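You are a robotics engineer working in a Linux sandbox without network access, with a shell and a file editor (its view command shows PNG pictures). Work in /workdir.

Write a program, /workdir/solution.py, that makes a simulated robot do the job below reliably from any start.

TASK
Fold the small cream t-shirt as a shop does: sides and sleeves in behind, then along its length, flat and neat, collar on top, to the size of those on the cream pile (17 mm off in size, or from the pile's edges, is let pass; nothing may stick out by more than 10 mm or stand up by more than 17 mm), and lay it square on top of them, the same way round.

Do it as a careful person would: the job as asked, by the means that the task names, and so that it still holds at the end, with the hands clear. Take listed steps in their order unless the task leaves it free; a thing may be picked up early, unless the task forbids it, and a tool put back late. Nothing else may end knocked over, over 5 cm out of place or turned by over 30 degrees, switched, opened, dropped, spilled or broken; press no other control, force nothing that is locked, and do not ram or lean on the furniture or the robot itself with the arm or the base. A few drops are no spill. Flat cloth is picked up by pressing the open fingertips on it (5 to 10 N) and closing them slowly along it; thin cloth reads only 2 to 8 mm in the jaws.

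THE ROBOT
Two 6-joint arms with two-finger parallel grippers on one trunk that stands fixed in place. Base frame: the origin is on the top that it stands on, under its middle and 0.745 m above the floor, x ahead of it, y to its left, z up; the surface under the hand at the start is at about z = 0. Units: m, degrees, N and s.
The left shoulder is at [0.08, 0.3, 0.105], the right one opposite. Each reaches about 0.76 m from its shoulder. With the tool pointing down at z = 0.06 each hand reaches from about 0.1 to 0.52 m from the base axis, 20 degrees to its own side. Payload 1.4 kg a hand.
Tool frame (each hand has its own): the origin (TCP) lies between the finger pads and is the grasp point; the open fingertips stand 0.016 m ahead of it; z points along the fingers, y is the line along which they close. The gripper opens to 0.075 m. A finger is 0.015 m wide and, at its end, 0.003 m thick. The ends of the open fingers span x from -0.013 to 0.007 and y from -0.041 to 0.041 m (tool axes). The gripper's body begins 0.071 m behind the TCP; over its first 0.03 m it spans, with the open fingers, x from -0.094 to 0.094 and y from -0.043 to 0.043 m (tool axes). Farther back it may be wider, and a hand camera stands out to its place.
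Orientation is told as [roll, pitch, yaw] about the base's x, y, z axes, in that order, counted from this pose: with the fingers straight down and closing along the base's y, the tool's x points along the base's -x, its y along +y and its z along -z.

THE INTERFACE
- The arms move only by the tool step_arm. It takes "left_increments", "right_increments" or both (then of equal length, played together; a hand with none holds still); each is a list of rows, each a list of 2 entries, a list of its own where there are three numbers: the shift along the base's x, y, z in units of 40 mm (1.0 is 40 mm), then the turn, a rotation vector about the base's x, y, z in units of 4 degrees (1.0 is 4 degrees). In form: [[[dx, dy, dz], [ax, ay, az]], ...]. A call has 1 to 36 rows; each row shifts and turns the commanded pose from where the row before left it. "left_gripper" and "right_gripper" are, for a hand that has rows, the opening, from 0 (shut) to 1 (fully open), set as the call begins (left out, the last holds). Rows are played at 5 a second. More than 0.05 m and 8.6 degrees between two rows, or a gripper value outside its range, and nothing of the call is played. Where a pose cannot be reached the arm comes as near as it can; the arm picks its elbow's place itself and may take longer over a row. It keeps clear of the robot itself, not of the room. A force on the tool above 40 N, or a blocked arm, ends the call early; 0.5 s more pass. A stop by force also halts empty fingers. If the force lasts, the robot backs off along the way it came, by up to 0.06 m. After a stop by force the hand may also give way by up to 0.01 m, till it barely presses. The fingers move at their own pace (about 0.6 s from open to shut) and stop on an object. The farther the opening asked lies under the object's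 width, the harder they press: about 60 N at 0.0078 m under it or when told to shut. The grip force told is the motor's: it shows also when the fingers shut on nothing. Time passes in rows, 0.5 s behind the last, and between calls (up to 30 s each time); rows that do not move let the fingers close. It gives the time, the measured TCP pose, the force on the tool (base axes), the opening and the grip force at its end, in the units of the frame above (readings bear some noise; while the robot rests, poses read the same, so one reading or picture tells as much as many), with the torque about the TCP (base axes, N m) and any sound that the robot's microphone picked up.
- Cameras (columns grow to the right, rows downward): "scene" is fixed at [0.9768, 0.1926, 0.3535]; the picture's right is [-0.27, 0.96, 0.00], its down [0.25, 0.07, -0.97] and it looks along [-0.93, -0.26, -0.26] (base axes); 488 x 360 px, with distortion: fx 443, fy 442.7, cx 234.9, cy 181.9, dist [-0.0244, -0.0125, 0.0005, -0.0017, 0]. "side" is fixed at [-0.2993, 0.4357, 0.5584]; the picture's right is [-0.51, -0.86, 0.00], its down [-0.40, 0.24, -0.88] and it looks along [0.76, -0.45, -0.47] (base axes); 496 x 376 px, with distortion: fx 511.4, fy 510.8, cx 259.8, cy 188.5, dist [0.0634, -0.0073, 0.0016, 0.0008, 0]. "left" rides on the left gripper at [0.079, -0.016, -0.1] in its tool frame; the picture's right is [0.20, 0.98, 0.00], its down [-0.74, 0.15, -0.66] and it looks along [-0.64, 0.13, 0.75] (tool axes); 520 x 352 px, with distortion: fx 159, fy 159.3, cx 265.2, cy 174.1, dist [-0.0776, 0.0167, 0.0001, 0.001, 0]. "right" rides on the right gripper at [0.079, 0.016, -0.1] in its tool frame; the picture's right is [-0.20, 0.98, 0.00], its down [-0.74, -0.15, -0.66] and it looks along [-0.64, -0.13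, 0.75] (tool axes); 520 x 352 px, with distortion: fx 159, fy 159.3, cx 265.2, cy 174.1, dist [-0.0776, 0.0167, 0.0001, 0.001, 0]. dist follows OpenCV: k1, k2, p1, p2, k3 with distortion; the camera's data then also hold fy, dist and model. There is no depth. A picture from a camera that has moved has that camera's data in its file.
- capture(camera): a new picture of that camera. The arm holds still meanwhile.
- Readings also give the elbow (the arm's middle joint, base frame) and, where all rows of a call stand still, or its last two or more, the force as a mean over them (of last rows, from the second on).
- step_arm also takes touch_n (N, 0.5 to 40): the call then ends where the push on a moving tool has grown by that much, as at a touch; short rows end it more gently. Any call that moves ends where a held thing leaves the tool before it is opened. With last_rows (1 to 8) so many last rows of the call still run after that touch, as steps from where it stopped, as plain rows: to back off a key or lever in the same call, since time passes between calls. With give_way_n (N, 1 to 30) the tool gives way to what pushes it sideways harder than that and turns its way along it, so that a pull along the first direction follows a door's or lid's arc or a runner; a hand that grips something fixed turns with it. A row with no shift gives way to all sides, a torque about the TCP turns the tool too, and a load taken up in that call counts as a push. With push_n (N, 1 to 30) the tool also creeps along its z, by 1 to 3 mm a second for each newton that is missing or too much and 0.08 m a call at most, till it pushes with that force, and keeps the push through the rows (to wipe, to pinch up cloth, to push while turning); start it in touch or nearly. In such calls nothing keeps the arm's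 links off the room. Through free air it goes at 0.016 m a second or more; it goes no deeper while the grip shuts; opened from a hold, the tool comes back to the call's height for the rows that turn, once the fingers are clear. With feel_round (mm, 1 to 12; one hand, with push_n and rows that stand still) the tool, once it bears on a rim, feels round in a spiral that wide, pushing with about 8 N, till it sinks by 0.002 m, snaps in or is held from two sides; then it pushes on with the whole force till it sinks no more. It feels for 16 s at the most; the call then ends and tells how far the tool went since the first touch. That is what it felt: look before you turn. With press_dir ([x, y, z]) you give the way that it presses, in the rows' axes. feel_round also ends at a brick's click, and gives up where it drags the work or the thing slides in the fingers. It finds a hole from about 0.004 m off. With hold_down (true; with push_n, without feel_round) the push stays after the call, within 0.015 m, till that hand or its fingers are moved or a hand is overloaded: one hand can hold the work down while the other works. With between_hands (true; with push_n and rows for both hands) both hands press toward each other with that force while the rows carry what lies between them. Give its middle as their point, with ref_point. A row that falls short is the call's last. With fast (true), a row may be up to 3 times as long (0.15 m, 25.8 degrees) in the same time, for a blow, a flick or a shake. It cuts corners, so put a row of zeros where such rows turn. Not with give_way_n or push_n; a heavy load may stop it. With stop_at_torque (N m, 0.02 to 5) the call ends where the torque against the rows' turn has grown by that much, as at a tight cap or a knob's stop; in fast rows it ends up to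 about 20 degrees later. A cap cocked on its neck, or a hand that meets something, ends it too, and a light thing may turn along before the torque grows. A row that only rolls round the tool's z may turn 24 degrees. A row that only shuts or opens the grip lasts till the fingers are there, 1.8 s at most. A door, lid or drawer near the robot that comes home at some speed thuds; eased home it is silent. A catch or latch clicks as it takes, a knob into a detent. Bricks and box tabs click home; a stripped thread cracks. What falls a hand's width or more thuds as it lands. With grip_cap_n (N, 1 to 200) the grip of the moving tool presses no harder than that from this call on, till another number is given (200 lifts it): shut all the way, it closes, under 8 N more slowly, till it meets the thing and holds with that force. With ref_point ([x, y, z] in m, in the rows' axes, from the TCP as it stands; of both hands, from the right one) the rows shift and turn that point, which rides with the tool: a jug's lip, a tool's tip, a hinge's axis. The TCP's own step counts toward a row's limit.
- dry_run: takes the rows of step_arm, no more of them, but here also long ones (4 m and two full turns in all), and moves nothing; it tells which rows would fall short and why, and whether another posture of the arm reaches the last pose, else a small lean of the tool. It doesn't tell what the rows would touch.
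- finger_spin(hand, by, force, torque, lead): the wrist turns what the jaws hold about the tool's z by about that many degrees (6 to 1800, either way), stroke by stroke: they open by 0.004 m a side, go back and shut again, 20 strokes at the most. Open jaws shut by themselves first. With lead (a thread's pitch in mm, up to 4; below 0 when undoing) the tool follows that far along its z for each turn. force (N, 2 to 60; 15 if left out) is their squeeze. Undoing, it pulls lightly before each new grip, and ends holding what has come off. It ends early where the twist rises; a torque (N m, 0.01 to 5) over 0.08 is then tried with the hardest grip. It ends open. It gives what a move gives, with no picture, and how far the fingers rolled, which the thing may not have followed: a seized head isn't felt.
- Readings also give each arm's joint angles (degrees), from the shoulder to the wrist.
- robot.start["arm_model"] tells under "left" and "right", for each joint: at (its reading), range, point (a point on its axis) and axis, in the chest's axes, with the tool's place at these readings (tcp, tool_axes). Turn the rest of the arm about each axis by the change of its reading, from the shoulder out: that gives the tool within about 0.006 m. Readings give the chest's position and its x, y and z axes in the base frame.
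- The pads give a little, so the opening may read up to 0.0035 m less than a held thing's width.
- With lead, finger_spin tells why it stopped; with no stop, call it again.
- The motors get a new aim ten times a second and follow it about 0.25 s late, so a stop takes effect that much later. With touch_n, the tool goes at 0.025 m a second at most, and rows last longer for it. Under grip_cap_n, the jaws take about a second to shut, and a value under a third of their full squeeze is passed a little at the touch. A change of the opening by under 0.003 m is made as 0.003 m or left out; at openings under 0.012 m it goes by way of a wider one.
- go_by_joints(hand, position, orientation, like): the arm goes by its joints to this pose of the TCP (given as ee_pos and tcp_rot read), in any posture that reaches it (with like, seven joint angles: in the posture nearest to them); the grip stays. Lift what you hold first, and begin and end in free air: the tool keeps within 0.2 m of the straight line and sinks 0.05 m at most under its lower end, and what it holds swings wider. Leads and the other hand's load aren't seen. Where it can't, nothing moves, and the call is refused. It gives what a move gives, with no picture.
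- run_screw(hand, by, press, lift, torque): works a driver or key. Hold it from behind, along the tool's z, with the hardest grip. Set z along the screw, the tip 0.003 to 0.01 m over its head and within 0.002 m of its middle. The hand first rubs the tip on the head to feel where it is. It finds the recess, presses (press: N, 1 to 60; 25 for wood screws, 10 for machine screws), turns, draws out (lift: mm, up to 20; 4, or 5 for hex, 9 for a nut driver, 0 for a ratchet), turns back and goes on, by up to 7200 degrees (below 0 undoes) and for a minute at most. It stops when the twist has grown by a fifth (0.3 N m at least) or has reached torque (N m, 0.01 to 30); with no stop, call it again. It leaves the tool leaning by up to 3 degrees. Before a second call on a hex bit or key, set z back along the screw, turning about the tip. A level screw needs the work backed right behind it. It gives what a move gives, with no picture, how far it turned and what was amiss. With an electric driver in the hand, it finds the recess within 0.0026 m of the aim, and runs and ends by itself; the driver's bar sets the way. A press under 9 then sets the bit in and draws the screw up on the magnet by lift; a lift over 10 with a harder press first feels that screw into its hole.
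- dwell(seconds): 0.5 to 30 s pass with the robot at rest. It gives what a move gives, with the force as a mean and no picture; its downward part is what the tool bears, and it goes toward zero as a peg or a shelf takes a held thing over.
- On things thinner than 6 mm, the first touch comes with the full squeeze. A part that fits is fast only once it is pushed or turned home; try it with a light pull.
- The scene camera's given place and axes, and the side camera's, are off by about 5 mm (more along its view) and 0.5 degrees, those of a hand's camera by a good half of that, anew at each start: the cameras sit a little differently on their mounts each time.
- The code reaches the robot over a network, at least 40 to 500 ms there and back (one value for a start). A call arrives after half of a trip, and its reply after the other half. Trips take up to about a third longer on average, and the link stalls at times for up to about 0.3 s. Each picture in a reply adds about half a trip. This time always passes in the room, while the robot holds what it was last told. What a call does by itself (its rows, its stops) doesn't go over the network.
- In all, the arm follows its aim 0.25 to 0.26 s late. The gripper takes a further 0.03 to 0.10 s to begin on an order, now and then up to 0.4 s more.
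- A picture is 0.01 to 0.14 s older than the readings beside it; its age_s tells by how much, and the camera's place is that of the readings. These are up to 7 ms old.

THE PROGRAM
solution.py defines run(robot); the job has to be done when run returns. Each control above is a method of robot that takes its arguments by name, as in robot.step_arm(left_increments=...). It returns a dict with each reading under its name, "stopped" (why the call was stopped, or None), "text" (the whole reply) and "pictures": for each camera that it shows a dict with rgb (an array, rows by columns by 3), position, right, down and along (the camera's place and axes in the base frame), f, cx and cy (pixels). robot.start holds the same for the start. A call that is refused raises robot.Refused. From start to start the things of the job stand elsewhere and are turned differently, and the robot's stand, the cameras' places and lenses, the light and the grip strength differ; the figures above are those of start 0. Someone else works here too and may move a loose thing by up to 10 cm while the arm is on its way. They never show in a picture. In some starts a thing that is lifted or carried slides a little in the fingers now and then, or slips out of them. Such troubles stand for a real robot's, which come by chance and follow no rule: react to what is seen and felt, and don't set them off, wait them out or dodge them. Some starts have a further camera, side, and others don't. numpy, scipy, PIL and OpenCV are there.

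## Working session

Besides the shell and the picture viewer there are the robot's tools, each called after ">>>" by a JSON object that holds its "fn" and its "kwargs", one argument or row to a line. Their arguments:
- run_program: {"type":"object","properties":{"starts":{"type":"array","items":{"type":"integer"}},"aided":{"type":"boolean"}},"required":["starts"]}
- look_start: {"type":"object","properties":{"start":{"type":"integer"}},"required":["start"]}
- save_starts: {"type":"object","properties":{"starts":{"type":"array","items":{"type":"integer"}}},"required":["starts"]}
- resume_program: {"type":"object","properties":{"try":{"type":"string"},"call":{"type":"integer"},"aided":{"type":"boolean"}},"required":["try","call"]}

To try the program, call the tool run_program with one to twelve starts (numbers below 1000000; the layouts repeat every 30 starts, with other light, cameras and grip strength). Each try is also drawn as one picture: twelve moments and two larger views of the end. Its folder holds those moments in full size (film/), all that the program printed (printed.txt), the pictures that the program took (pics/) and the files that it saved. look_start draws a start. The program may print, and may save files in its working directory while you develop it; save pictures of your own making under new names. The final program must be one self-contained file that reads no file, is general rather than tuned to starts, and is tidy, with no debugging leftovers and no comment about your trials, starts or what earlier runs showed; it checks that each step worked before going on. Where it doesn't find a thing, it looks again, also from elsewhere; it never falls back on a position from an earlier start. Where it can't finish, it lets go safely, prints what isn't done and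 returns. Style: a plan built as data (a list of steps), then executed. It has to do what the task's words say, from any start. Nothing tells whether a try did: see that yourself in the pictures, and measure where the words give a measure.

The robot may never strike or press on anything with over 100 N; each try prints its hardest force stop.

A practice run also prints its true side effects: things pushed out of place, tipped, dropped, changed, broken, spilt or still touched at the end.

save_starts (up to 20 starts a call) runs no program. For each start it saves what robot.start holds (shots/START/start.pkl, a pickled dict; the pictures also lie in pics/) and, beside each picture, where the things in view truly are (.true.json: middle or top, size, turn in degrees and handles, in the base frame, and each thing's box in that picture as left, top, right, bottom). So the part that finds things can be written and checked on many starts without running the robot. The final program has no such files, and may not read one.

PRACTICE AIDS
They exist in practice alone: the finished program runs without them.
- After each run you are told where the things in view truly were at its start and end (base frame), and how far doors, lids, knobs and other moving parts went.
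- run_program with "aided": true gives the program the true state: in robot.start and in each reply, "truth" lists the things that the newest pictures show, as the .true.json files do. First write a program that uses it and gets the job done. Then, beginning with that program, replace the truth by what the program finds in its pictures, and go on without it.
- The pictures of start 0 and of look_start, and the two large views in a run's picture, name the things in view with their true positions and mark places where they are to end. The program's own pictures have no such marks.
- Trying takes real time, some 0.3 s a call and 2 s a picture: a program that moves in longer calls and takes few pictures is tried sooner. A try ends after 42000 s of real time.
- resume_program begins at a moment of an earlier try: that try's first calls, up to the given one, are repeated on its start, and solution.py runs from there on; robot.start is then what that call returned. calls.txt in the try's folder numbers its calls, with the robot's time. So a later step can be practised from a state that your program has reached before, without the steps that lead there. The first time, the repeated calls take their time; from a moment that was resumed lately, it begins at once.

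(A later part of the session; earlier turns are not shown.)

```bash
cd /workdir && wc -l src/*.py && cat src/p1.py
```

```text
  101 src/dev.py
   20 src/exp1.py
   23 src/exp2.py
   43 src/exp2b.py
   12 src/exp3.py
   12 src/exp4.py
   11 src/exp5.py
   34 src/exp6.py
    1 src/none.py
  279 src/p1.py
  462 src/p2.py
  524 src/p3.py
    1 src/vary.py
 1523 total
"""Fold the cream t-shirt as a shop does and lay it on the cream pile.

Both hands pinch the cloth on a fold line, lift it until it hangs, and sweep it
down so that the hanging part goes underneath: first each side with its sleeve,
then the hem half, this last fold being laid straight on to the pile. The hand
cameras are matched against the shirt's pattern, which tells both where the
cloth is and where the fingertips truly are.
"""
import copy
import itertools
from collections import namedtuple

import cv2
import numpy as np
from scipy.linalg import block_diag
from scipy.ndimage import map_coordinates
from scipy.spatial.transform import Rotation

SIDES = ("left", "right")
UP = np.array([0.0, 0.0, 1.0])
TOOL_X, TOOL_Y, TOOL_Z = np.eye(3)
TOOL_DOWN = np.diag([-1.0, 1.0, -1.0])
FINGERTIP = np.array([-0.003, 0.0, 0.016])
TIP_CORNERS = np.array([(-0.006, 0.0, 0.016), (0.007, 0.0, 0.016)])
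LENS = np.array([0.079, 0.0, -0.1])
FULL_GAP = 0.075


class Failed(Exception):
    """A step did not work and cannot be put right."""


def unit(vector):
    return vector / np.linalg.norm(vector, axis=-1, keepdims=True)


def turn(rotvec):
    return Rotation.from_rotvec(rotvec).as_matrix()


def turn_between(first, second):
    return Rotation.from_matrix(second @ np.swapaxes(first, -1, -2)).as_rotvec()


def heading(angle):
    return np.array([np.cos(angle), np.sin(angle), 0.0])


# ---------------------------------------------------------------- kinematics

class Arm:
    """One arm's kinematics, and the balls that stand for its bulk."""

    JOINTS = [0, 1, 3, 4, 5, 6]
    # Link, place in the link's axes and radius (mm), from the foot outward.
    BALLS = np.array([
        (0, 29, 0, 0, 55), (1, 3, 10, 0, 58), (1, 2, 67, -2, 45), (1, 0, 125, -2, 41), (1, 0, 199, 2, 48),
        (1, 9, 257, -3, 53), (1, -14, 262, 1, 48), (2, 28, 35, -43, 59), (2, -26, 31, -48, 60), (2, 0, 85, -42, 47),
        (2, 0, 141, -31, 41), (2, 0, 195, -14, 42), (2, 0, 251, 4, 53), (3, 0, 87, -24, 40), (3, 0, 86, 20, 34),
        (4, -42, 3, 0, 37), (4, -32, 27, -4, 27), (5, -85, 45, -62, 13), (5, -85, -45, -62, 13), (5, -45, 0, -80, 25),
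        (5, -8, 45, -64, 20), (5, -8, -45, -64, 20), (5, 34, -13, -124, 8), (5, 88, -17, -110, 17),
        (5, -10, 0, -37, 24), (5, -3, 0, 0, 20)])
    LINKS, OFFSETS, RADII = BALLS[:, 0], BALLS[:, 1:4] / 1000, BALLS[:, 4] / 1000
    UPPER, WRIST = LINKS <= 1, LINKS >= 3

    def __init__(self, start, side):
        model, chest = start["arm_model"][side], np.array(start["chest position"])
        self.sign = 1.0 if side == "left" else -1.0
        self.rest = np.radians(np.array(model["at"])[self.JOINTS])
        self.low, self.high = np.radians(np.array(model["range"])[self.JOINTS]).T
        self.points = np.array(model["point"])[self.JOINTS] + chest
        self.axes = unit(np.array(model["axis"])[self.JOINTS])
        self.tcp = np.array(model["tcp"]) + chest
        self.tool = Rotation.from_matrix(np.array(model["tool_axes"]).T).as_matrix()

    def flawed(self, flaws):
        """A copy with a small turn and shift before each joint and before the tool, and six errors of angle."""
        arm, rot, shift, places, rots = copy.copy(self), np.eye(3), 0.0, [], []
        twists = flaws[:42].reshape(7, 6)
        for pivot, small_turn, small_shift in zip([*self.points, self.tcp], turn(twists[:, :3]), twists[:, 3:]):
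            places.append(rot @ (pivot + small_shift) + shift)
            rot = rot @ small_turn
            shift = places[-1] - rot @ pivot
            rots.append(rot)
        arm.points, arm.tcp, arm.tool = np.array(places[:6]), places[6], rot @ self.tool
        arm.axes = np.einsum("kij,kj->ki", rots[:6], self.axes)
        arm.rest = self.rest - flaws[42:]
        return arm

    def chain(self, q):
        """TCP, tool axes, joint points and joint axes for joint angles of shape (..., 6)."""
        rot, shift = np.broadcast_to(np.eye(3), q.shape[:-1] + (3, 3)), 0.0
        points, axes = [], []
        for k, cross in enumerate(np.cross(np.eye(3), self.axes[:, None])):
            points.append(rot @ self.points[k] + shift)
            axes.append(rot @ self.axes[k])
            angle = (q[..., k] - self.rest[k])[..., None, None]
            rot = rot @ (np.eye(3) + np.sin(angle) * cross + (1 - np.cos(angle)) * (cross @ cross))
            shift = points[k] - rot @ self.points[k]
        return rot @ self.tcp + shift, rot @ self.tool, np.stack(points, -2), np.stack(axes, -2)

    def angles_for(self, tcp, tool, q):
        """Joint angles near q that give this pose."""
        for _ in range(6):
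            here, axes_here, points, axes = self.chain(q)
            jacobian = np.vstack([np.cross(axes, here - points).T, axes.T])
            error = np.r_[tcp - here, turn_between(axes_here, tool)]
            q = q + np.linalg.solve(jacobian.T @ jacobian + 1e-5 * np.eye(6), jacobian.T @ error)
        return q

    def balls(self, chain):
        tcp, tool, points, axes = chain
        pivots = axes[..., :5, :] * np.array([self.sign, 1, 1, 1, self.sign])[:, None]
        across = unit(np.cross(pivots, np.diff(points, axis=-2)))
        frames = np.stack([pivots, np.cross(across, pivots), across], -1)
        frames = np.concatenate([frames, tool[..., None, :, :] * [1, self.sign, 1]], -3)[..., self.LINKS, :, :]
        origins = np.concatenate([points[..., :5, :], tcp[..., None, :]], -2)[..., self.LINKS, :]
        return origins + np.einsum("...ij,...j->...i", frames, self.OFFSETS)


# ------------------------------------------------------------------ postures

# A point of the tool is to be at a place, give or take slack. Each aim is
# (axis of the tool, direction in the room, wanted cosine between them, slack).
Goal = namedtuple("Goal", "point place slack aims")


def grip_goal(place, ridge, outward, point, lean=0.0, slack=0.002, level=0.35, square=0.25, upright=0.6, up=UP):
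    """That point of the fingers at place, closing across ridge, the wrist leaning outward by lean degrees."""
    fingers = -np.cos(np.radians(lean)) * up - np.sin(np.radians(lean)) * outward
    return Goal(point, place, slack,
                [(TOOL_Y, ridge, 0.0, square), (TOOL_Y, fingers, 0.0, level), (TOOL_Z, ridge, 0.0, upright),
                 (TOOL_Z, fingers, 1.0, 0.6)])


def look_goal(target, height, wide):
    """The camera over target, with the wide side of its view along wide."""
    clear_view = unit(np.array([-0.22, 0.0, 1.0]))
    return Goal(LENS, target + height * UP, 0.03,
                [(clear_view, np.cross(wide, UP), 0.0, 0.08), (clear_view, wide, 0.0, 0.35),
                 (TOOL_X, wide, 0.0, 0.3), (TOOL_Z, UP, -1.0, 0.5)])


class Planner:
    """Finds joint angles for both arms along a row of waypoints by least squares."""

    MAST = np.array([(-0.08 * z, 0.0, z) for z in (0.025, 0.085, 0.14, 0.2, 0.26, 0.32)])
    MAST_RADII = np.array([0.06, 0.04, 0.026, 0.025, 0.025, 0.025])
    JOINT_MARGIN = np.radians([8, 8, 30, 4, 15, 6])
    RAISE = np.radians([0, -15, -10, 0, 0])
    ROOM = 0.44

    def __init__(self, arms):
        self.arms = self.true_arms = arms
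        self.pile = None
        self.bounds = [-self.ROOM, self.ROOM]
        self.wariness = self.apart = 0.0

    def hindrances(self, q, true_balls, floor):
        """How far the arms come too near their limits, themselves and the room, in units of slack."""
        def gaps(first, second, first_radii, second_radii):
            squares = (first ** 2).sum(-1)[..., None] + (second ** 2).sum(-1)[..., None, :]
            squares = squares - 2 * first @ np.swapaxes(second, -1, -2)
            return (np.sqrt(np.maximum(squares, 1e-9)) - second_radii).min(-1) - first_radii

        radii, upper, wrist = Arm.RADII, Arm.UPPER, Arm.WRIST
        read_balls = [arm.balls(arm.chain(q[..., k, :])) for k, arm in enumerate(self.arms)]
        near = [room + self.apart + self.wariness - gaps(*balls, radii, radii) for room, balls in ((0.016, read_balls), (0.008, true_balls))]
        margin = radii[wrist] + 0.008
        margin[-1] = -0.02
        for k, arm in enumerate(self.arms):
            read, true = read_balls[k], true_balls[k][..., wrist, :]
            for others, sizes in ((read[..., upper, :], radii[upper]), (self.MAST, self.MAST_RADII)):
                near.append(0.01 + self.wariness - gaps(read[..., wrist, :], others, radii[wrist], sizes))
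            near.append(np.maximum(margin, radii[wrist] + floor[:, None]) - true[..., 2])
            sideways = true_balls[k][..., 1]
            near.append(np.maximum(sideways - self.bounds[1], self.bounds[0] - sideways) + radii)
            if self.pile is not None:
                near.append(np.maximum(margin, radii[wrist] + floor[:, None] / 2) - self.pile.distance(true))
            angles = q[..., k, :]
            beyond = np.maximum(arm.low - angles, angles - arm.high) + self.JOINT_MARGIN
            near.append(0.15 * beyond + self.wariness / 2)
        return np.maximum(np.concatenate(near, -1), 0) / 0.004

    def terms(self, q, wishes, floor):
        """Residuals of each waypoint, what is to change little between waypoints, and what over the whole way."""
        points, places, slacks, axes, directions, cosines, aim_slacks, span, twist = wishes
        chains = [arm.chain(q[..., k, :]) for k, arm in enumerate(self.true_arms)]
        tcp, tool = (np.stack([chain[i] for chain in chains], -2 - i) for i in (0, 1))
        there = tcp + np.einsum("...ij,...j->...i", tool, points)
        aims = (np.einsum("...ij,...tj,...ti->...t", tool, axes, directions) - cosines) / aim_slacks
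        line = there[..., 0, :] - there[..., 1, :]
        stretch = span * (np.linalg.norm(line, axis=-1) - np.linalg.norm(places[:, 0] - places[:, 1], axis=-1)) / 0.001
        line_in_hands = np.einsum("...kij,...i->...kj", tool, unit(-np.diff(tcp + tool @ FINGERTIP, axis=-2)[..., 0, :]))
        balls = [arm.balls(chain) for arm, chain in zip(self.arms, chains)]
        flat = q.shape[:-2] + (-1,)
        residuals = [((there - places) / slacks).reshape(flat), aims.reshape(flat), stretch[..., None],
                     self.hindrances(q, balls, floor)]
        steady = [q.reshape(flat) / 0.5, tool.reshape(flat) / 0.45, tcp.reshape(flat) / 0.3, line_in_hands.reshape(flat) / twist]
        return np.concatenate(residuals, -1), np.concatenate(steady, -1), line_in_hands.reshape(flat) / max(twist, 0.5)

    def solve(self, waypoints, q, floor=-1.0, fixed=(), twist=None, rounds=40):
        """Joint angles (waypoints, 2, 6) near the guess q, and their cost. Waypoints in fixed stay as guessed.

        With twist the hands hold cloth between them: they keep their distance, and each turns against
        the line between them by about that little from one waypoint to the next.
        """
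        count = len(waypoints)
        free = Goal(FINGERTIP, UP, 1e3, [(TOOL_Z, UP, 0.0, 1e3)] * 4)
        goals = [[waypoint.get(side, free) for side in SIDES] for waypoint in waypoints]
        wishes = [np.array([[goal[i] * np.ones(3) for goal in pair] for pair in goals]) for i in range(3)]
        wishes += [np.array([[[aim[i] for aim in goal.aims] for goal in pair] for pair in goals]) for i in range(4)]
        wishes += [np.array([bool(twist and waypoint) for waypoint in waypoints]), twist or np.inf]
        floor = np.ones(count) * floor
        loose = np.ones((count, 12), bool)
        loose[list(fixed)] = False
        loose = loose.ravel()
        nudges = np.vstack([np.zeros(12), 1e-4 * np.eye(12)]).reshape(13, 1, 2, 6)

        def linearise(q):
            parts = self.terms(q + nudges, wishes, floor)
            blocks = np.eye(count), np.diff(np.eye(count), axis=0), np.eye(count) - np.eye(count)[0]
            jacobian = [np.einsum("ab,jbm->ambj", block, (part[1:] - part[0]) / 1e-4).reshape(-1, 12 * count)
                        for block, part in zip(blocks, parts)]
            residual = np.concatenate([(block @ part[0]).ravel() for block, part in zip(blocks, parts)])
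            live = residual != 0
            return residual[live], np.vstack(jacobian)[live][:, loose]

        damping = 30.0
        residual, jacobian = linearise(q)
        for _ in range(rounds):
            step = np.zeros(12 * count)
            step[loose] = -np.linalg.solve(jacobian.T @ jacobian + damping * np.eye(loose.sum()), jacobian.T @ residual)
            trial = q + np.clip(step, -0.4, 0.4).reshape(q.shape)
            outcome = linearise(trial)
            gain = residual @ residual - outcome[0] @ outcome[0]
            if gain > 0:
                q, (residual, jacobian), damping = trial, outcome, damping / 3
                if gain < 0.01 and damping < 10:
                    break
            else:
                damping = damping * 5 + 1
        return q, residual @ residual

    def guesses(self, waypoints, side, spins):
        """First guesses for one arm: one for each way round that the hand could take."""
        arm = self.arms[SIDES.index(side)]
        places = np.array([waypoint[side].place for waypoint in waypoints]) - arm.points[0]
        reach = np.clip(np.hypot(places[:, 0], places[:, 1]), 0.15, 0.7)
        q = np.tile(np.radians([0.0, 0.0, 0.0, 50.0, 90.0, 0.0]), (len(waypoints), 1))
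        q[:, 0] = np.arctan2(places[:, 1], places[:, 0]) * arm.axes[0, 2]
        q[:, 1] = np.radians(np.interp(reach, [0.15, 0.4, 0.7], [-25, 15, 55]))
        q[:, 2] = np.radians(np.interp(reach, [0.15, 0.4, 0.7], [130, 90, 45]))
        return [q + np.radians([0, 0, 0, 0, 0, spin]) for spin in spins]

    def best(self, waypoints, twist=None, near=None, spins=(-70, 70)):
        """The cheapest solution over the ways round that the two hands could take, favouring a posture if given."""
        starts = itertools.product(*[self.guesses(waypoints, side, spins) for side in SIDES])
        tries = [self.solve(waypoints, np.stack(start, 1), twist=twist, rounds=18) for start in starts]
        costs = [cost + (0 if near is None else 0.5 * np.sum((q[0] - near) ** 2)) for q, cost in tries]
        return self.solve(waypoints, tries[np.argmin(costs)][0], twist=twist)

    def transit(self, first, last, least_share=0.0):
        """A way through free air between two postures; where it must, by way of the resting posture or a share of it."""
        ways = []
        for share in (least_share, 0.6, 1.0):
            via = (first + last) / 2
            via[:, :5] += share * (np.array([arm.rest[:5] for arm in self.arms]) + self.RAISE - via[:, :5])
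            legs = [np.linspace(one, other, int(np.clip(np.abs(other - one).max() / 0.15, 1, 7)) + 1)
                    for one, other in ((first, via), (via, last))]
            q = np.concatenate([legs[0], legs[1][1:]])
            q = self.solve([{}] * len(q), q, floor=0.06, fixed=(0, -1), rounds=25)[0]
            fine = np.linspace(q[:-1], q[1:], 5, axis=1).reshape(-1, 2, 6)
            balls = [arm.balls(arm.chain(fine[:, k])) for k, arm in enumerate(self.true_arms)]
            near = self.hindrances(fine, balls, np.full(len(fine), -1.0))
            ways.append(((near - np.maximum(near[0], near[-1])).max(), q[1:]))
            if ways[-1][0] < 1.5:
                break
        return min(ways, key=lambda way: way[0])[1]
```

```bash
cd /workdir && cat src/p2.py
```

```text
# -------------------------------------------------------------------- vision

class View:
    """A hand camera's picture, with its lens and its place."""

    FINGER_END = [(0.008, -0.001, 0.019), (0.008, 0.005, 0.019), (-0.014, -0.001, 0.019), (0.008, 0.01, -0.02),
                  (-0.03, -0.001, -0.02), (0.008, -0.001, -0.02)]
    FINGER_ROOT = FINGER_END[3:] + [(0.008, 0.03, -0.05), (0.0, 0.035, -0.075), (0.0, 0.0, -0.075), (-0.07, 0.0, -0.07)]
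    BODY = [(x, y, z) for x in (0.0, -0.09) for y in (-0.05, 0.05) for z in (-0.056, -0.11)]

    def __init__(self, picture, side, q, tcp, tool, gap):
        self.side, self.q, self.tcp, self.tool, self.gap = side, q, tcp, tool, gap
        self.lens = picture
        self.read_axes = np.column_stack([picture[name] for name in ("right", "down", "along")])
        self.read_place = np.array(picture["position"], float)
        self.axes, self.place = self.read_axes, self.read_place
        logs = np.log(cv2.GaussianBlur(picture["rgb"].astype(np.float32), (0, 0), 0.8) + 4)
        self.light = logs[..., 1].copy()
        self.warmth = logs[..., 0] - logs[..., 2]
        self.purple = logs[..., 2] - 1.5 * logs[..., 1] + 0.5 * logs[..., 0]
        self.clear = np.ones(self.light.shape, np.float32)
        parts = [np.array(self.BODY)] + [(np.array(part) + [0, gap / 2, 0]) * [1, sign, 1]
                                         for part in (self.FINGER_END, self.FINGER_ROOT) for sign in (1, -1)]
        for part in parts:
            cv2.fillConvexPoly(self.clear, cv2.convexHull(self.project(tcp + part @ tool.T).astype(np.int32)), 0)
        self.clear = cv2.erode(self.clear, np.ones((7, 7)), borderValue=0)
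        self.obstacles, self.moves = np.zeros((0, 3)), None

    def project(self, points):
        local = (points - self.place) @ self.axes
        depth = np.maximum(local[..., 2], 1e-3)
        x, y = local[..., 0] / depth, local[..., 1] / depth
        k1, k2, p1, p2, _ = self.lens["dist"]
        r2 = np.minimum(x * x + y * y, 6.0)
        gain = 1 + k1 * r2 + k2 * r2 * r2
        column = self.lens["f"] * (x * gain + 2 * p1 * x * y + p2 * r2 * (1 + 2 * x * x / (x * x + y * y + 1e-9)))
        row = self.lens["fy"] * (y * gain + 2 * p2 * x * y + p1 * r2 * (1 + 2 * y * y / (x * x + y * y + 1e-9)))
        return np.clip(np.stack([column + self.lens["cx"], row + self.lens["cy"]], -1), -3000, 3000)

    def slopes(self, points):
        """How the pixel of each point moves with the point: (points, 2, 3)."""
        return np.stack([self.project(points + 1e-4 * axis) - self.project(points) for axis in np.eye(3)], -1) / 1e-4

    def sample(self, image, pixels):
        """The image at these pixels; NaN outside the picture and on the hand."""
        at = [pixels[..., 1], pixels[..., 0]]
        clear = map_coordinates(self.clear, at, order=0) > 0
        return np.where(clear, map_coordinates(image, at, order=1), np.nan)

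    def hidden(self, points):
        """Which points lie behind the other arm."""
        rays, offsets = unit(points - self.place), self.obstacles - self.place
        ahead = rays @ offsets.T
        aside = np.sqrt(np.maximum((offsets ** 2).sum(-1) - ahead ** 2, 0))
        return ((ahead > 0) & (aside < Arm.RADII[:len(offsets)] + 0.005)).any(-1)

    def from_above(self, image, points):
        """The image laid out on a grid of points."""
        return np.where(self.hidden(points), np.nan, self.sample(image, self.project(points)))

    def lens_shift(self):
        """How far the camera sits off its given place in tool axes, going by the fingertips; None if unclear."""
        shifts = []
        for sign in (1, -1):
            end = self.tcp + self.tool @ [0.006, sign * (self.gap / 2 + 0.0015), 0.016]
            apex, root = self.project(np.array([end, end + self.tool @ [-0.002, sign * 0.001, -0.022]]))
            way = unit(apex - root)
            along, across = np.meshgrid(np.arange(-16, 9, 0.25), np.arange(-9, 9.1, 0.25), indexing="ij")
            pixels = apex + along[..., None] * way + across[..., None] * np.array([-way[1], way[0]])
            light = np.exp(map_coordinates(self.light, [pixels[..., 1], pixels[..., 0]], order=1))
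            dark, bright = np.percentile(light[:16], 10), np.percentile(light[-16:], 10)
            finger = light < (dark + bright) / 2
            if bright < 1.6 * dark or finger[-4:].any():
                return None
            finger &= along > along[finger].max() - 4
            if np.ptp(across[finger]) > 8:
                return None
            miss = pixels[finger].mean(0) + 1.5 * way - apex
            shifts.append(-np.linalg.pinv(self.slopes(end[None])[0]) @ miss)
        return self.tool.T @ np.mean(shifts, 0)


def trace(corners, step=0.009):
    """Points along a row of corners, each with the normal to the right of the way."""
    points, normals = [], []
    for first, second in zip(corners, corners[1:]):
        count = max(1, round(np.linalg.norm(second - first) / step))
        points += [first + (second - first) * (k + 0.5) / count for k in range(count)]
        normals += [unit(second - first)[::-1] * [1, -1]] * count
    return np.array(points), np.array(normals)


def both_halves(points, normals):
    return np.vstack([points, points * [-1, 1]]), np.vstack([normals, normals * [-1, 1]])


class Thing:
    """Something flat whose values begin with x, y and heading.

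    Its own coordinates are (across, along); along runs from the collar toward the hem.
    """

    values = np.zeros(3)

    @property
    def along(self):
        return heading(self.values[2])

    @property
    def across(self):
        return np.cross(UP, self.along)

    def lay(self, flat, height, values=None):
        """Places in the room of points given in the thing's own coordinates."""
        x, y, angle = (self.values if values is None else values)[:3]
        flat, along = np.asarray(flat, float), heading(angle)
        places = [x, y, 0.0] + flat[..., :1] * np.cross(UP, along) + flat[..., 1:] * along
        return places + np.asarray(height)[..., None] * UP

    def own(self, places):
        offset = places - self.lay([0, 0], 0.0)
        return np.stack([offset @ self.across, offset @ self.along], -1)

    def marks(self, view):
        """Points of the print in own coordinates, and the pixels where the view shows them."""
        return np.zeros((0, 2)), np.zeros((0, 2))


class Shirt(Thing):
    """The shirt. Further values: stretch, shear, bend, loft, three for each side's folded edge, and their thickness."""

    LENGTH, HALF_BODY, HALF_SPAN = 0.434, 0.1664, 0.256
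    PATTERN = np.array([(0, 0.001), (0.03, -0.002), (0.054, -0.012), (0.066, -0.001), (0.135, 0.0275), (0.165, 0.042),
                        (HALF_SPAN, 0.095), (0.202, 0.184), (0.166, 0.17), (HALF_BODY, LENGTH), (0, LENGTH)])
    PRINT = np.array([0.0, 0.15])
    PATCHES = np.array([(0, 0.122), (-0.034, 0.14), (0.034, 0.14), (-0.034, 0.172), (0.034, 0.172), (0, 0.16), (0, 0.22)])
    HEIGHT, ROLL = 0.003, 0.006
    SPREAD = np.array([0.04, 0.04, 0.12] + [0.0003] * 4 + [0.008] * 6 + [0.003])
    EDGE = {1: slice(7, 10), -1: slice(10, 13)}

    def __init__(self):
        self.values = np.zeros(len(self.SPREAD))
        self.folded, self.extent = [], self.LENGTH
        self.print_image = None
        self.retrace()

    def edge(self, side, along, values=None):
        """How far the folded edge on that side lies from the middle line."""
        top, hem, bulge = (self.values if values is None else values)[self.EDGE[side]]
        share = along / self.LENGTH
        return top + (hem - top) * share + 4 * bulge * share * (1 - share)

    def midway(self, along):
        """The place on the table midway between the folded edges."""
        return self.warp([(self.edge(1, along) - self.edge(-1, along)) / 2, along], 0.0)

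    def retrace(self):
        flat, normals = both_halves(*trace(self.PATTERN))
        owner = np.zeros(len(flat))
        for side in self.folded:
            keep = side * flat[:, 0] < 0.078
            along = np.arange(0.025, self.LENGTH - 0.01, 0.009)
            flat = np.vstack([flat[keep], np.column_stack([0 * along, along])])
            normals = np.vstack([normals[keep], np.tile([side, 0], (len(along), 1))])
            owner = np.r_[owner[keep], np.full(len(along), side)]
        keep = flat[:, 1] <= self.extent
        self.flat, self.normals, self.owner = flat[keep], normals[keep], owner[keep]
        self.roughness = np.where(self.owner != 0, 0.003, 0.002 if self.folded else 0.0012)

    def warp(self, flat, height, values=None):
        values = self.values if values is None else values
        stretch, shear, bend = values[3:6]
        across, along = np.moveaxis(np.asarray(flat, float), -1, 0)
        middle = along - self.LENGTH / 2
        bent = [across + bend * middle ** 2, along + stretch * middle + across * (shear - 2 * bend * middle)]
        return self.lay(np.stack(bent, -1), height, values)

    def outline(self, values=None, eye=UP):
        """Points of the outline; a folded edge is round, so its outline depends on where the eye is."""
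        values = self.values if values is None else values
        flat, rolled = self.flat.copy(), self.owner != 0
        for side in self.folded:
            flat[self.owner == side, 0] = side * self.edge(side, flat[self.owner == side, 1], values)
        slant = np.arctan2(((flat - self.own(eye)) * self.normals).sum(-1), eye[2])
        flat += (rolled * self.ROLL * (np.cos(slant) - 1))[:, None] * self.normals
        height = self.ROLL * (1 + np.sin(slant)) + (slant > 0) * values[13]
        return self.warp(flat, np.where(rolled, height, self.HEIGHT + 0.001 * len(self.folded) + 0.4 * (slant > 0) * values[13]), values)

    def facing(self, view):
        return np.ones(len(self.flat), bool)

    def on_print(self, flat, values=None):
        return self.warp(flat, self.HEIGHT + (self.values if values is None else values)[6], values)

    def print_in(self, view):
        """The chest as the view shows it, one pixel to the millimetre."""
        grid = np.stack(np.meshgrid(np.arange(-80, 81), np.arange(75, 266)), -1) / 1000
        return view.from_above(view.light, self.on_print(grid)).astype(np.float32)

    def marks(self, view):
        found, half, reach = [], 16, 9
        if self.print_image is not None:
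            seen = self.print_in(view)
            for patch in self.PATCHES:
                column, row = np.round(patch * 1000).astype(int) + [80, -75]
                known, window = (image[row - size:row + size + 1, column - size:column + size + 1]
                                 for image, size in ((self.print_image, half), (seen, half + reach)))
                if np.isnan(known).any() or np.isnan(window).mean() > 0.1:
                    continue
                scores = cv2.matchTemplate(np.nan_to_num(window, nan=np.nanmedian(window)), known, cv2.TM_CCOEFF_NORMED)
                weights = np.maximum(scores - scores.max() + 0.04, 0)
                shift = np.array([(weights * index).sum() for index in np.indices(scores.shape)[::-1]]) / weights.sum()
                if scores.max() > 0.72 and np.abs(shift - reach).max() < reach - 1.5:
                    found.append((patch, view.project(self.on_print(patch + (shift - reach) / 1000))))
        return np.array(found).reshape(-1, 2, 2).transpose(1, 0, 2)


class Pile(Thing):
    """The top shirt of the pile. Further values: its height."""

    WIDTH, LENGTH = 0.189, 0.229
    PATTERN = np.array([(0, -0.102), (0.03, -0.104), (0.054, -0.111), (0.066, -0.103), (0.091, -0.095), (0.092, 0.1),
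                        (0.08, 0.112), (0, 0.112)])
    PRINT = np.array([0.0, 0.048])
    HEIGHT = 0.029
    SPREAD = np.array([0.04, 0.04, 0.12, 0.002])

    def __init__(self):
        self.values = np.zeros(len(self.SPREAD))
        self.flat, self.normals = both_halves(*trace(self.PATTERN))
        self.roughness = np.full(len(self.flat), 0.003)

    @property
    def top(self):
        return self.HEIGHT + self.values[3] + 0.013

    def outline(self, values=None, eye=UP):
        return self.lay(self.flat, self.HEIGHT + (self.values if values is None else values)[3], values)

    def facing(self, view):
        """The edges behind which the camera sees the table and not the shirt below."""
        return ((self.flat - self.own(view.place)) * self.normals).sum(-1) > 0.3 * (view.place[2] - self.HEIGHT)

    def distance(self, places):
        beyond = np.abs(self.own(places)) - [self.WIDTH / 2, self.LENGTH / 2]
        beyond = np.concatenate([beyond, places[..., 2:] - self.top], -1)
        return np.linalg.norm(np.maximum(beyond, 0), axis=-1) + np.minimum(beyond.max(-1), 0)


def search(thing, views, avoid=None):
    """The x, y and heading at which the thing's outline and print best match the views, and the score."""
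    cell = 0.005
    grid = np.stack(np.meshgrid(np.arange(-0.1, 0.9, cell), np.arange(-0.7, 0.7, cell), indexing="ij"), -1)
    places = np.concatenate([grid, np.full(grid.shape[:2] + (1,), thing.HEIGHT)], -1)
    layers = []
    for view in views:
        warmth, purple = (view.from_above(image, places) for image in (view.warmth, view.purple))
        slope = np.stack(np.gradient(cv2.GaussianBlur(warmth, (5, 5), 1.0)), -1)
        slope /= np.maximum(np.linalg.norm(slope, axis=-1, keepdims=True), 0.06)
        spot = np.clip((purple - np.nanpercentile(purple, 70)) / 0.15 - 0.5, 0, 1)
        layers.append(np.nan_to_num(np.dstack([slope, spot])))
    evidence = cv2.GaussianBlur(np.sum(layers, 0), (0, 0), 1.5) * 3
    evidence[..., :2] /= np.maximum(np.linalg.norm(evidence[..., :2], axis=-1, keepdims=True), 1)
    evidence[..., 2] = cv2.blur(np.minimum(evidence[..., 2], 1), (15, 15))
    if avoid is not None:
        evidence[np.linalg.norm(places - avoid, axis=-1) < 0.1, 2] = -1
    spectra = np.fft.rfft2(evidence, axes=(0, 1))
    flat = thing.own(thing.outline())
    best, middle = (-np.inf, None), (grid[..., 0] > 0.05) & (np.abs(grid[..., 1]) < 0.55)
    for angle in np.radians(np.arange(0, 360, 4)):
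        pose = (0.0, 0.0, angle)
        cells = np.round(thing.lay(np.vstack([flat, thing.PRINT]), 0.0, pose)[:, :2] / cell).astype(int)
        stencil = np.zeros(evidence.shape)
        stencil[cells[:-1, 0], cells[:-1, 1], :2] = thing.lay(thing.normals, 0.0, pose)[:, :2] / len(flat)
        stencil[cells[-1, 0], cells[-1, 1], 2] = 0.6
        scores = np.fft.irfft2((spectra * np.fft.rfft2(stencil, axes=(0, 1)).conj()).sum(-1), evidence.shape[:2])
        scores *= middle
        if scores.max() > best[0]:
            best = (scores.max(), np.r_[grid[np.unravel_index(scores.argmax(), scores.shape)], angle])
    return best[1], best[0]


def room_beyond(pile, view):
    """How far to the side the view shows the table going on beyond the pile, by the wood's warm colour."""
    sideways = np.arange(np.abs(pile.outline()[:, 1]).max() + 0.025, 0.7, 0.002)
    x, y = np.meshgrid(pile.values[0] + np.arange(-0.12, 0.12, 0.01), np.sign(pile.values[1]) * sideways)
    warmth = np.sort(np.nan_to_num(view.from_above(view.warmth, np.dstack([x, y, 0 * x])), nan=-1.0), axis=1)[:, -6]
    return sideways[np.argmax(warmth < np.median(warmth[:8]) - 0.2)]


class World:
    """Kalman estimate of the flaws in the arms' readings and of where the shirt and the pile are."""

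    TWIST_SPREADS = [(0.018, 0.013)] + [(0.002, 0.002)] * 5 + [(0.005, 0.004)]
    ANGLE_SPREADS = np.radians([0.7, 1.7, 1.5, 2.7, 1.3, 2.0, 0.0])
    PASSING = np.radians(0.2)
    SHAKE = np.array([0.002] * 3 + [0.0006] * 3)

    def __init__(self, arms):
        self.arms = dict(zip(SIDES, arms))
        self.shirt, self.pile = Shirt(), Pile()
        blocks = [self.flaw_covariance(arm) for arm in arms]
        blocks += [np.diag(spread ** 2) for spread in (Shirt.SPREAD, Pile.SPREAD, self.SHAKE)]
        ends = np.cumsum([len(block) for block in blocks])
        names = (*SIDES, self.shirt, self.pile, "shake")
        self.slots = {name: np.arange(end - len(block), end) for name, end, block in zip(names, ends, blocks)}
        self.mean, self.cov = np.zeros(ends[-1]), block_diag(*blocks)
        self.last_q = {side: self.arms[side].rest for side in SIDES}
        self.random = np.random.default_rng(0)

    def flaw_covariance(self, arm):
        blocks = []
        for axis, angle, (tilt, shift) in zip([*arm.axes, UP], self.ANGLE_SPREADS, self.TWIST_SPREADS):
            blocks += [tilt ** 2 * np.eye(3) + angle ** 2 * np.outer(axis, axis), shift ** 2 * np.eye(3)]
        return block_diag(*blocks, self.PASSING ** 2 * np.eye(6))

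    def adopt(self, mean):
        self.mean = mean
        for thing in (self.shirt, self.pile):
            thing.values = mean[self.slots[thing]]

    def forget(self, slots, values, spread):
        """Set these values anew, unrelated to all else."""
        self.cov[slots, :] = self.cov[:, slots] = 0
        self.cov[slots, slots] = np.square(spread)
        self.mean[slots] = values
        self.adopt(self.mean)

    def true_arm(self, side, nudge=0.0):
        return self.arms[side].flawed(self.mean[self.slots[side]] + nudge)

    def correction(self, side, q):
        """The turn and shift that take the hand from where it is read to where it truly is."""
        read, true = self.arms[side].chain(q), self.true_arm(side).chain(q)
        rot = true[1] @ read[1].T
        return rot, true[0] - rot @ read[0]

    def camera_moves(self, view):
        """How the view's camera turns and shifts with the state: (6, state)."""
        tcp, tool = self.true_arm(view.side).chain(view.q)[:2]
        slots, moves = self.slots[view.side], np.zeros((6, len(self.mean)))
        for slot, nudge in zip(slots, 1e-5 * np.eye(len(slots))):
            moved, turned = self.true_arm(view.side, nudge).chain(view.q)[:2]
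            swing = turn_between(tool, turned)
            moves[:, slot] = np.r_[swing, moved - tcp + np.cross(swing, view.place - tcp)] / 1e-5
        moves[:, self.slots["shake"]] = np.eye(6)
        return moves

    def drift(self, side, q):
        """Let the passing errors fade by how far the arm has moved."""
        kept = 0.97 * np.exp(-np.linalg.norm(q - self.last_q[side]) / 0.8)
        slots = self.slots[side][-6:]
        self.mean[slots] *= kept
        self.cov[slots, :] *= kept
        self.cov[:, slots] *= kept
        self.cov[slots, slots] += (1 - kept ** 2) * self.PASSING ** 2
        self.last_q[side] = q

    def touch(self, side, q, points, height, spread):
        """Take in that the lowest of these points of the tool is at that height."""
        def lowest(nudge):
            tcp, tool = self.true_arm(side, nudge).chain(q)[:2]
            return tcp[2] + (points @ tool[2]).min()

        self.drift(side, q)
        slots, row = self.slots[side], np.zeros(len(self.mean))
        row[slots] = [(lowest(nudge) - lowest(0.0)) / 1e-5 for nudge in 1e-5 * np.eye(len(slots))]
        gain = self.cov @ row / (row @ self.cov @ row + spread ** 2)
        self.adopt(self.mean + gain * (height - lowest(0.0)))
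        self.cov = self.cov - np.outer(gain, row @ self.cov)

    def settle(self, view):
        """Put the view's camera where the estimate has it."""
        rot, shift = self.correction(view.side, view.q)
        shake = self.mean[self.slots["shake"]]
        view.axes = turn(shake[:3]) @ rot @ view.read_axes
        view.place = rot @ view.read_place + shift + shake[3:]

    def sensitivity(self, view, thing, locate):
        """The pixels of the points locate(values), their slopes, and how they move with the state."""
        points = locate(thing.values)
        moves = np.zeros(points.shape + (len(self.mean),))
        for slot, nudge in zip(self.slots[thing], 1e-5 * np.eye(len(thing.values))):
            moves[..., slot] = (locate(thing.values + nudge) - points) / 1e-5
        moves -= np.cross(np.eye(3), points[:, None] - view.place).transpose(0, 2, 1) @ view.moves[:3] + view.moves[3:]
        slopes = view.slopes(points)
        return view.project(points), slopes, slopes @ moves

    def edges(self, view, thing, offsets):
        """For the outline points in view: the step in colour at offsets across the edge, and how the edge moves."""
        pixels, slopes, moves = self.sensitivity(view, thing, lambda values: thing.outline(values, view.place))
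        outward = thing.normals[:, :1] * thing.across + thing.normals[:, 1:] * thing.along
        tangent = np.einsum("nij,nj->ni", slopes, np.cross(UP, outward))
        normal = unit(tangent[:, ::-1] * [1, -1] + 1e-9)
        scale = np.einsum("ni,nij,nj->n", normal, slopes, outward)
        normal *= np.sign(scale)[:, None]
        outer, inner = (view.sample(view.warmth, pixels[:, None] + (offsets[:, None] + side) * normal[:, None])
                        for side in (1.5, -1.5))
        steps = outer - inner
        seen = ~np.isnan(steps[:, np.abs(offsets) <= 2]).any(1) & thing.facing(view) & ~view.hidden(thing.outline())
        seen &= np.abs(scale) > 120
        noise = 1.6 * np.hypot(0.45, np.abs(scale) * thing.roughness)
        return np.nan_to_num(steps[seen]), np.einsum("ni,nij->nj", normal, moves)[seen], noise[seen], seen

    def rough_fit(self, view, things):
        """Move the estimate to the best of many drawn guesses, narrowing the draw round by round."""
        offsets = np.arange(-40.0, 41.0)
        parts = [self.edges(view, thing, offsets) for thing in things]
        steps, moves = (np.vstack([part[i] for part in parts]) for i in (0, 1))
        if len(steps) < 10:
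            return
        root = np.linalg.cholesky(self.cov + 1e-12 * np.eye(len(self.cov)))
        basis = np.linalg.svd(moves @ root, full_matrices=False)[2][:9].T
        moves, centre, spread = moves @ root @ basis, np.zeros(9), 1.3 * np.eye(9)
        for blur in (4.0, 3.0, 2.0, 1.5, 1.0):
            response = cv2.GaussianBlur(np.clip(steps, 0, 0.3), (0, 1), blur) * blur
            draws = centre + self.random.standard_normal((2500, 9)) @ spread.T
            where = np.clip(np.round(draws @ moves.T).astype(int) + 40, 0, 80)
            scores = response[np.arange(len(steps)), where].sum(1) - 0.05 * (draws ** 2).sum(1)
            elite = draws[np.argsort(scores)[-60:]]
            centre, spread = elite[-20:].mean(0), np.linalg.cholesky(1.5 * np.cov(elite.T) + 1e-6 * np.eye(9))
        self.adopt(self.mean + root @ basis @ centre)

    def observe(self, view, things):
        """Fit the view to the things. Returns, for each, the share of its outline in view that was matched."""
        self.drift(view.side, view.q)
        self.forget(self.slots["shake"], 0.0, self.SHAKE)
        prior, information = self.mean.copy(), np.linalg.inv(self.cov + 1e-12 * np.eye(len(self.cov)))
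        self.settle(view)
        view.moves = self.camera_moves(view)
        self.rough_fit(view, things)
        for reach in (7, 5, 4, 4):
            self.settle(view)
            offsets = np.arange(-reach, reach + 0.1, 0.25)
            rows, misses, shares = [], [], []
            for thing in things:
                steps, moves, noise, _ = self.edges(view, thing, offsets)
                peaks = steps.max(1, initial=0)
                weights = np.maximum(steps - 0.65 * peaks[:, None], 0) + 1e-9
                miss, found = weights @ offsets / weights.sum(1) / noise, peaks > 0.1
                rows.append((moves / noise[:, None])[found])
                misses.append(miss[found])
                shares.append((found & (np.abs(miss) < 1.3)).sum() / len(miss) if len(miss) >= 12 else np.nan)
                flat, shown = thing.marks(view)
                if len(flat):
                    pixels, slopes, moves = self.sensitivity(view, thing, lambda values: thing.on_print(flat, values))
                    noise = np.hypot(0.4, 0.001 * np.linalg.norm(slopes, axis=-1))
                    rows.append((moves / noise[..., None]).reshape(-1, len(prior)))
                    misses.append(((shown - pixels) / noise).ravel())
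            rows, misses, step = np.vstack(rows), np.concatenate(misses), np.zeros(len(prior))
            for _ in range(4):
                weighted = rows.T / (1 + (misses - rows @ step) ** 2)
                step = np.linalg.solve(information + weighted @ rows, weighted @ misses + information @ (prior - self.mean))
            self.adopt(self.mean + step)
        self.settle(view)
        if any(share < 0.5 for share in shares):
            self.adopt(prior)
        else:
            self.cov = np.linalg.inv(information + weighted @ rows)
        return shares
```

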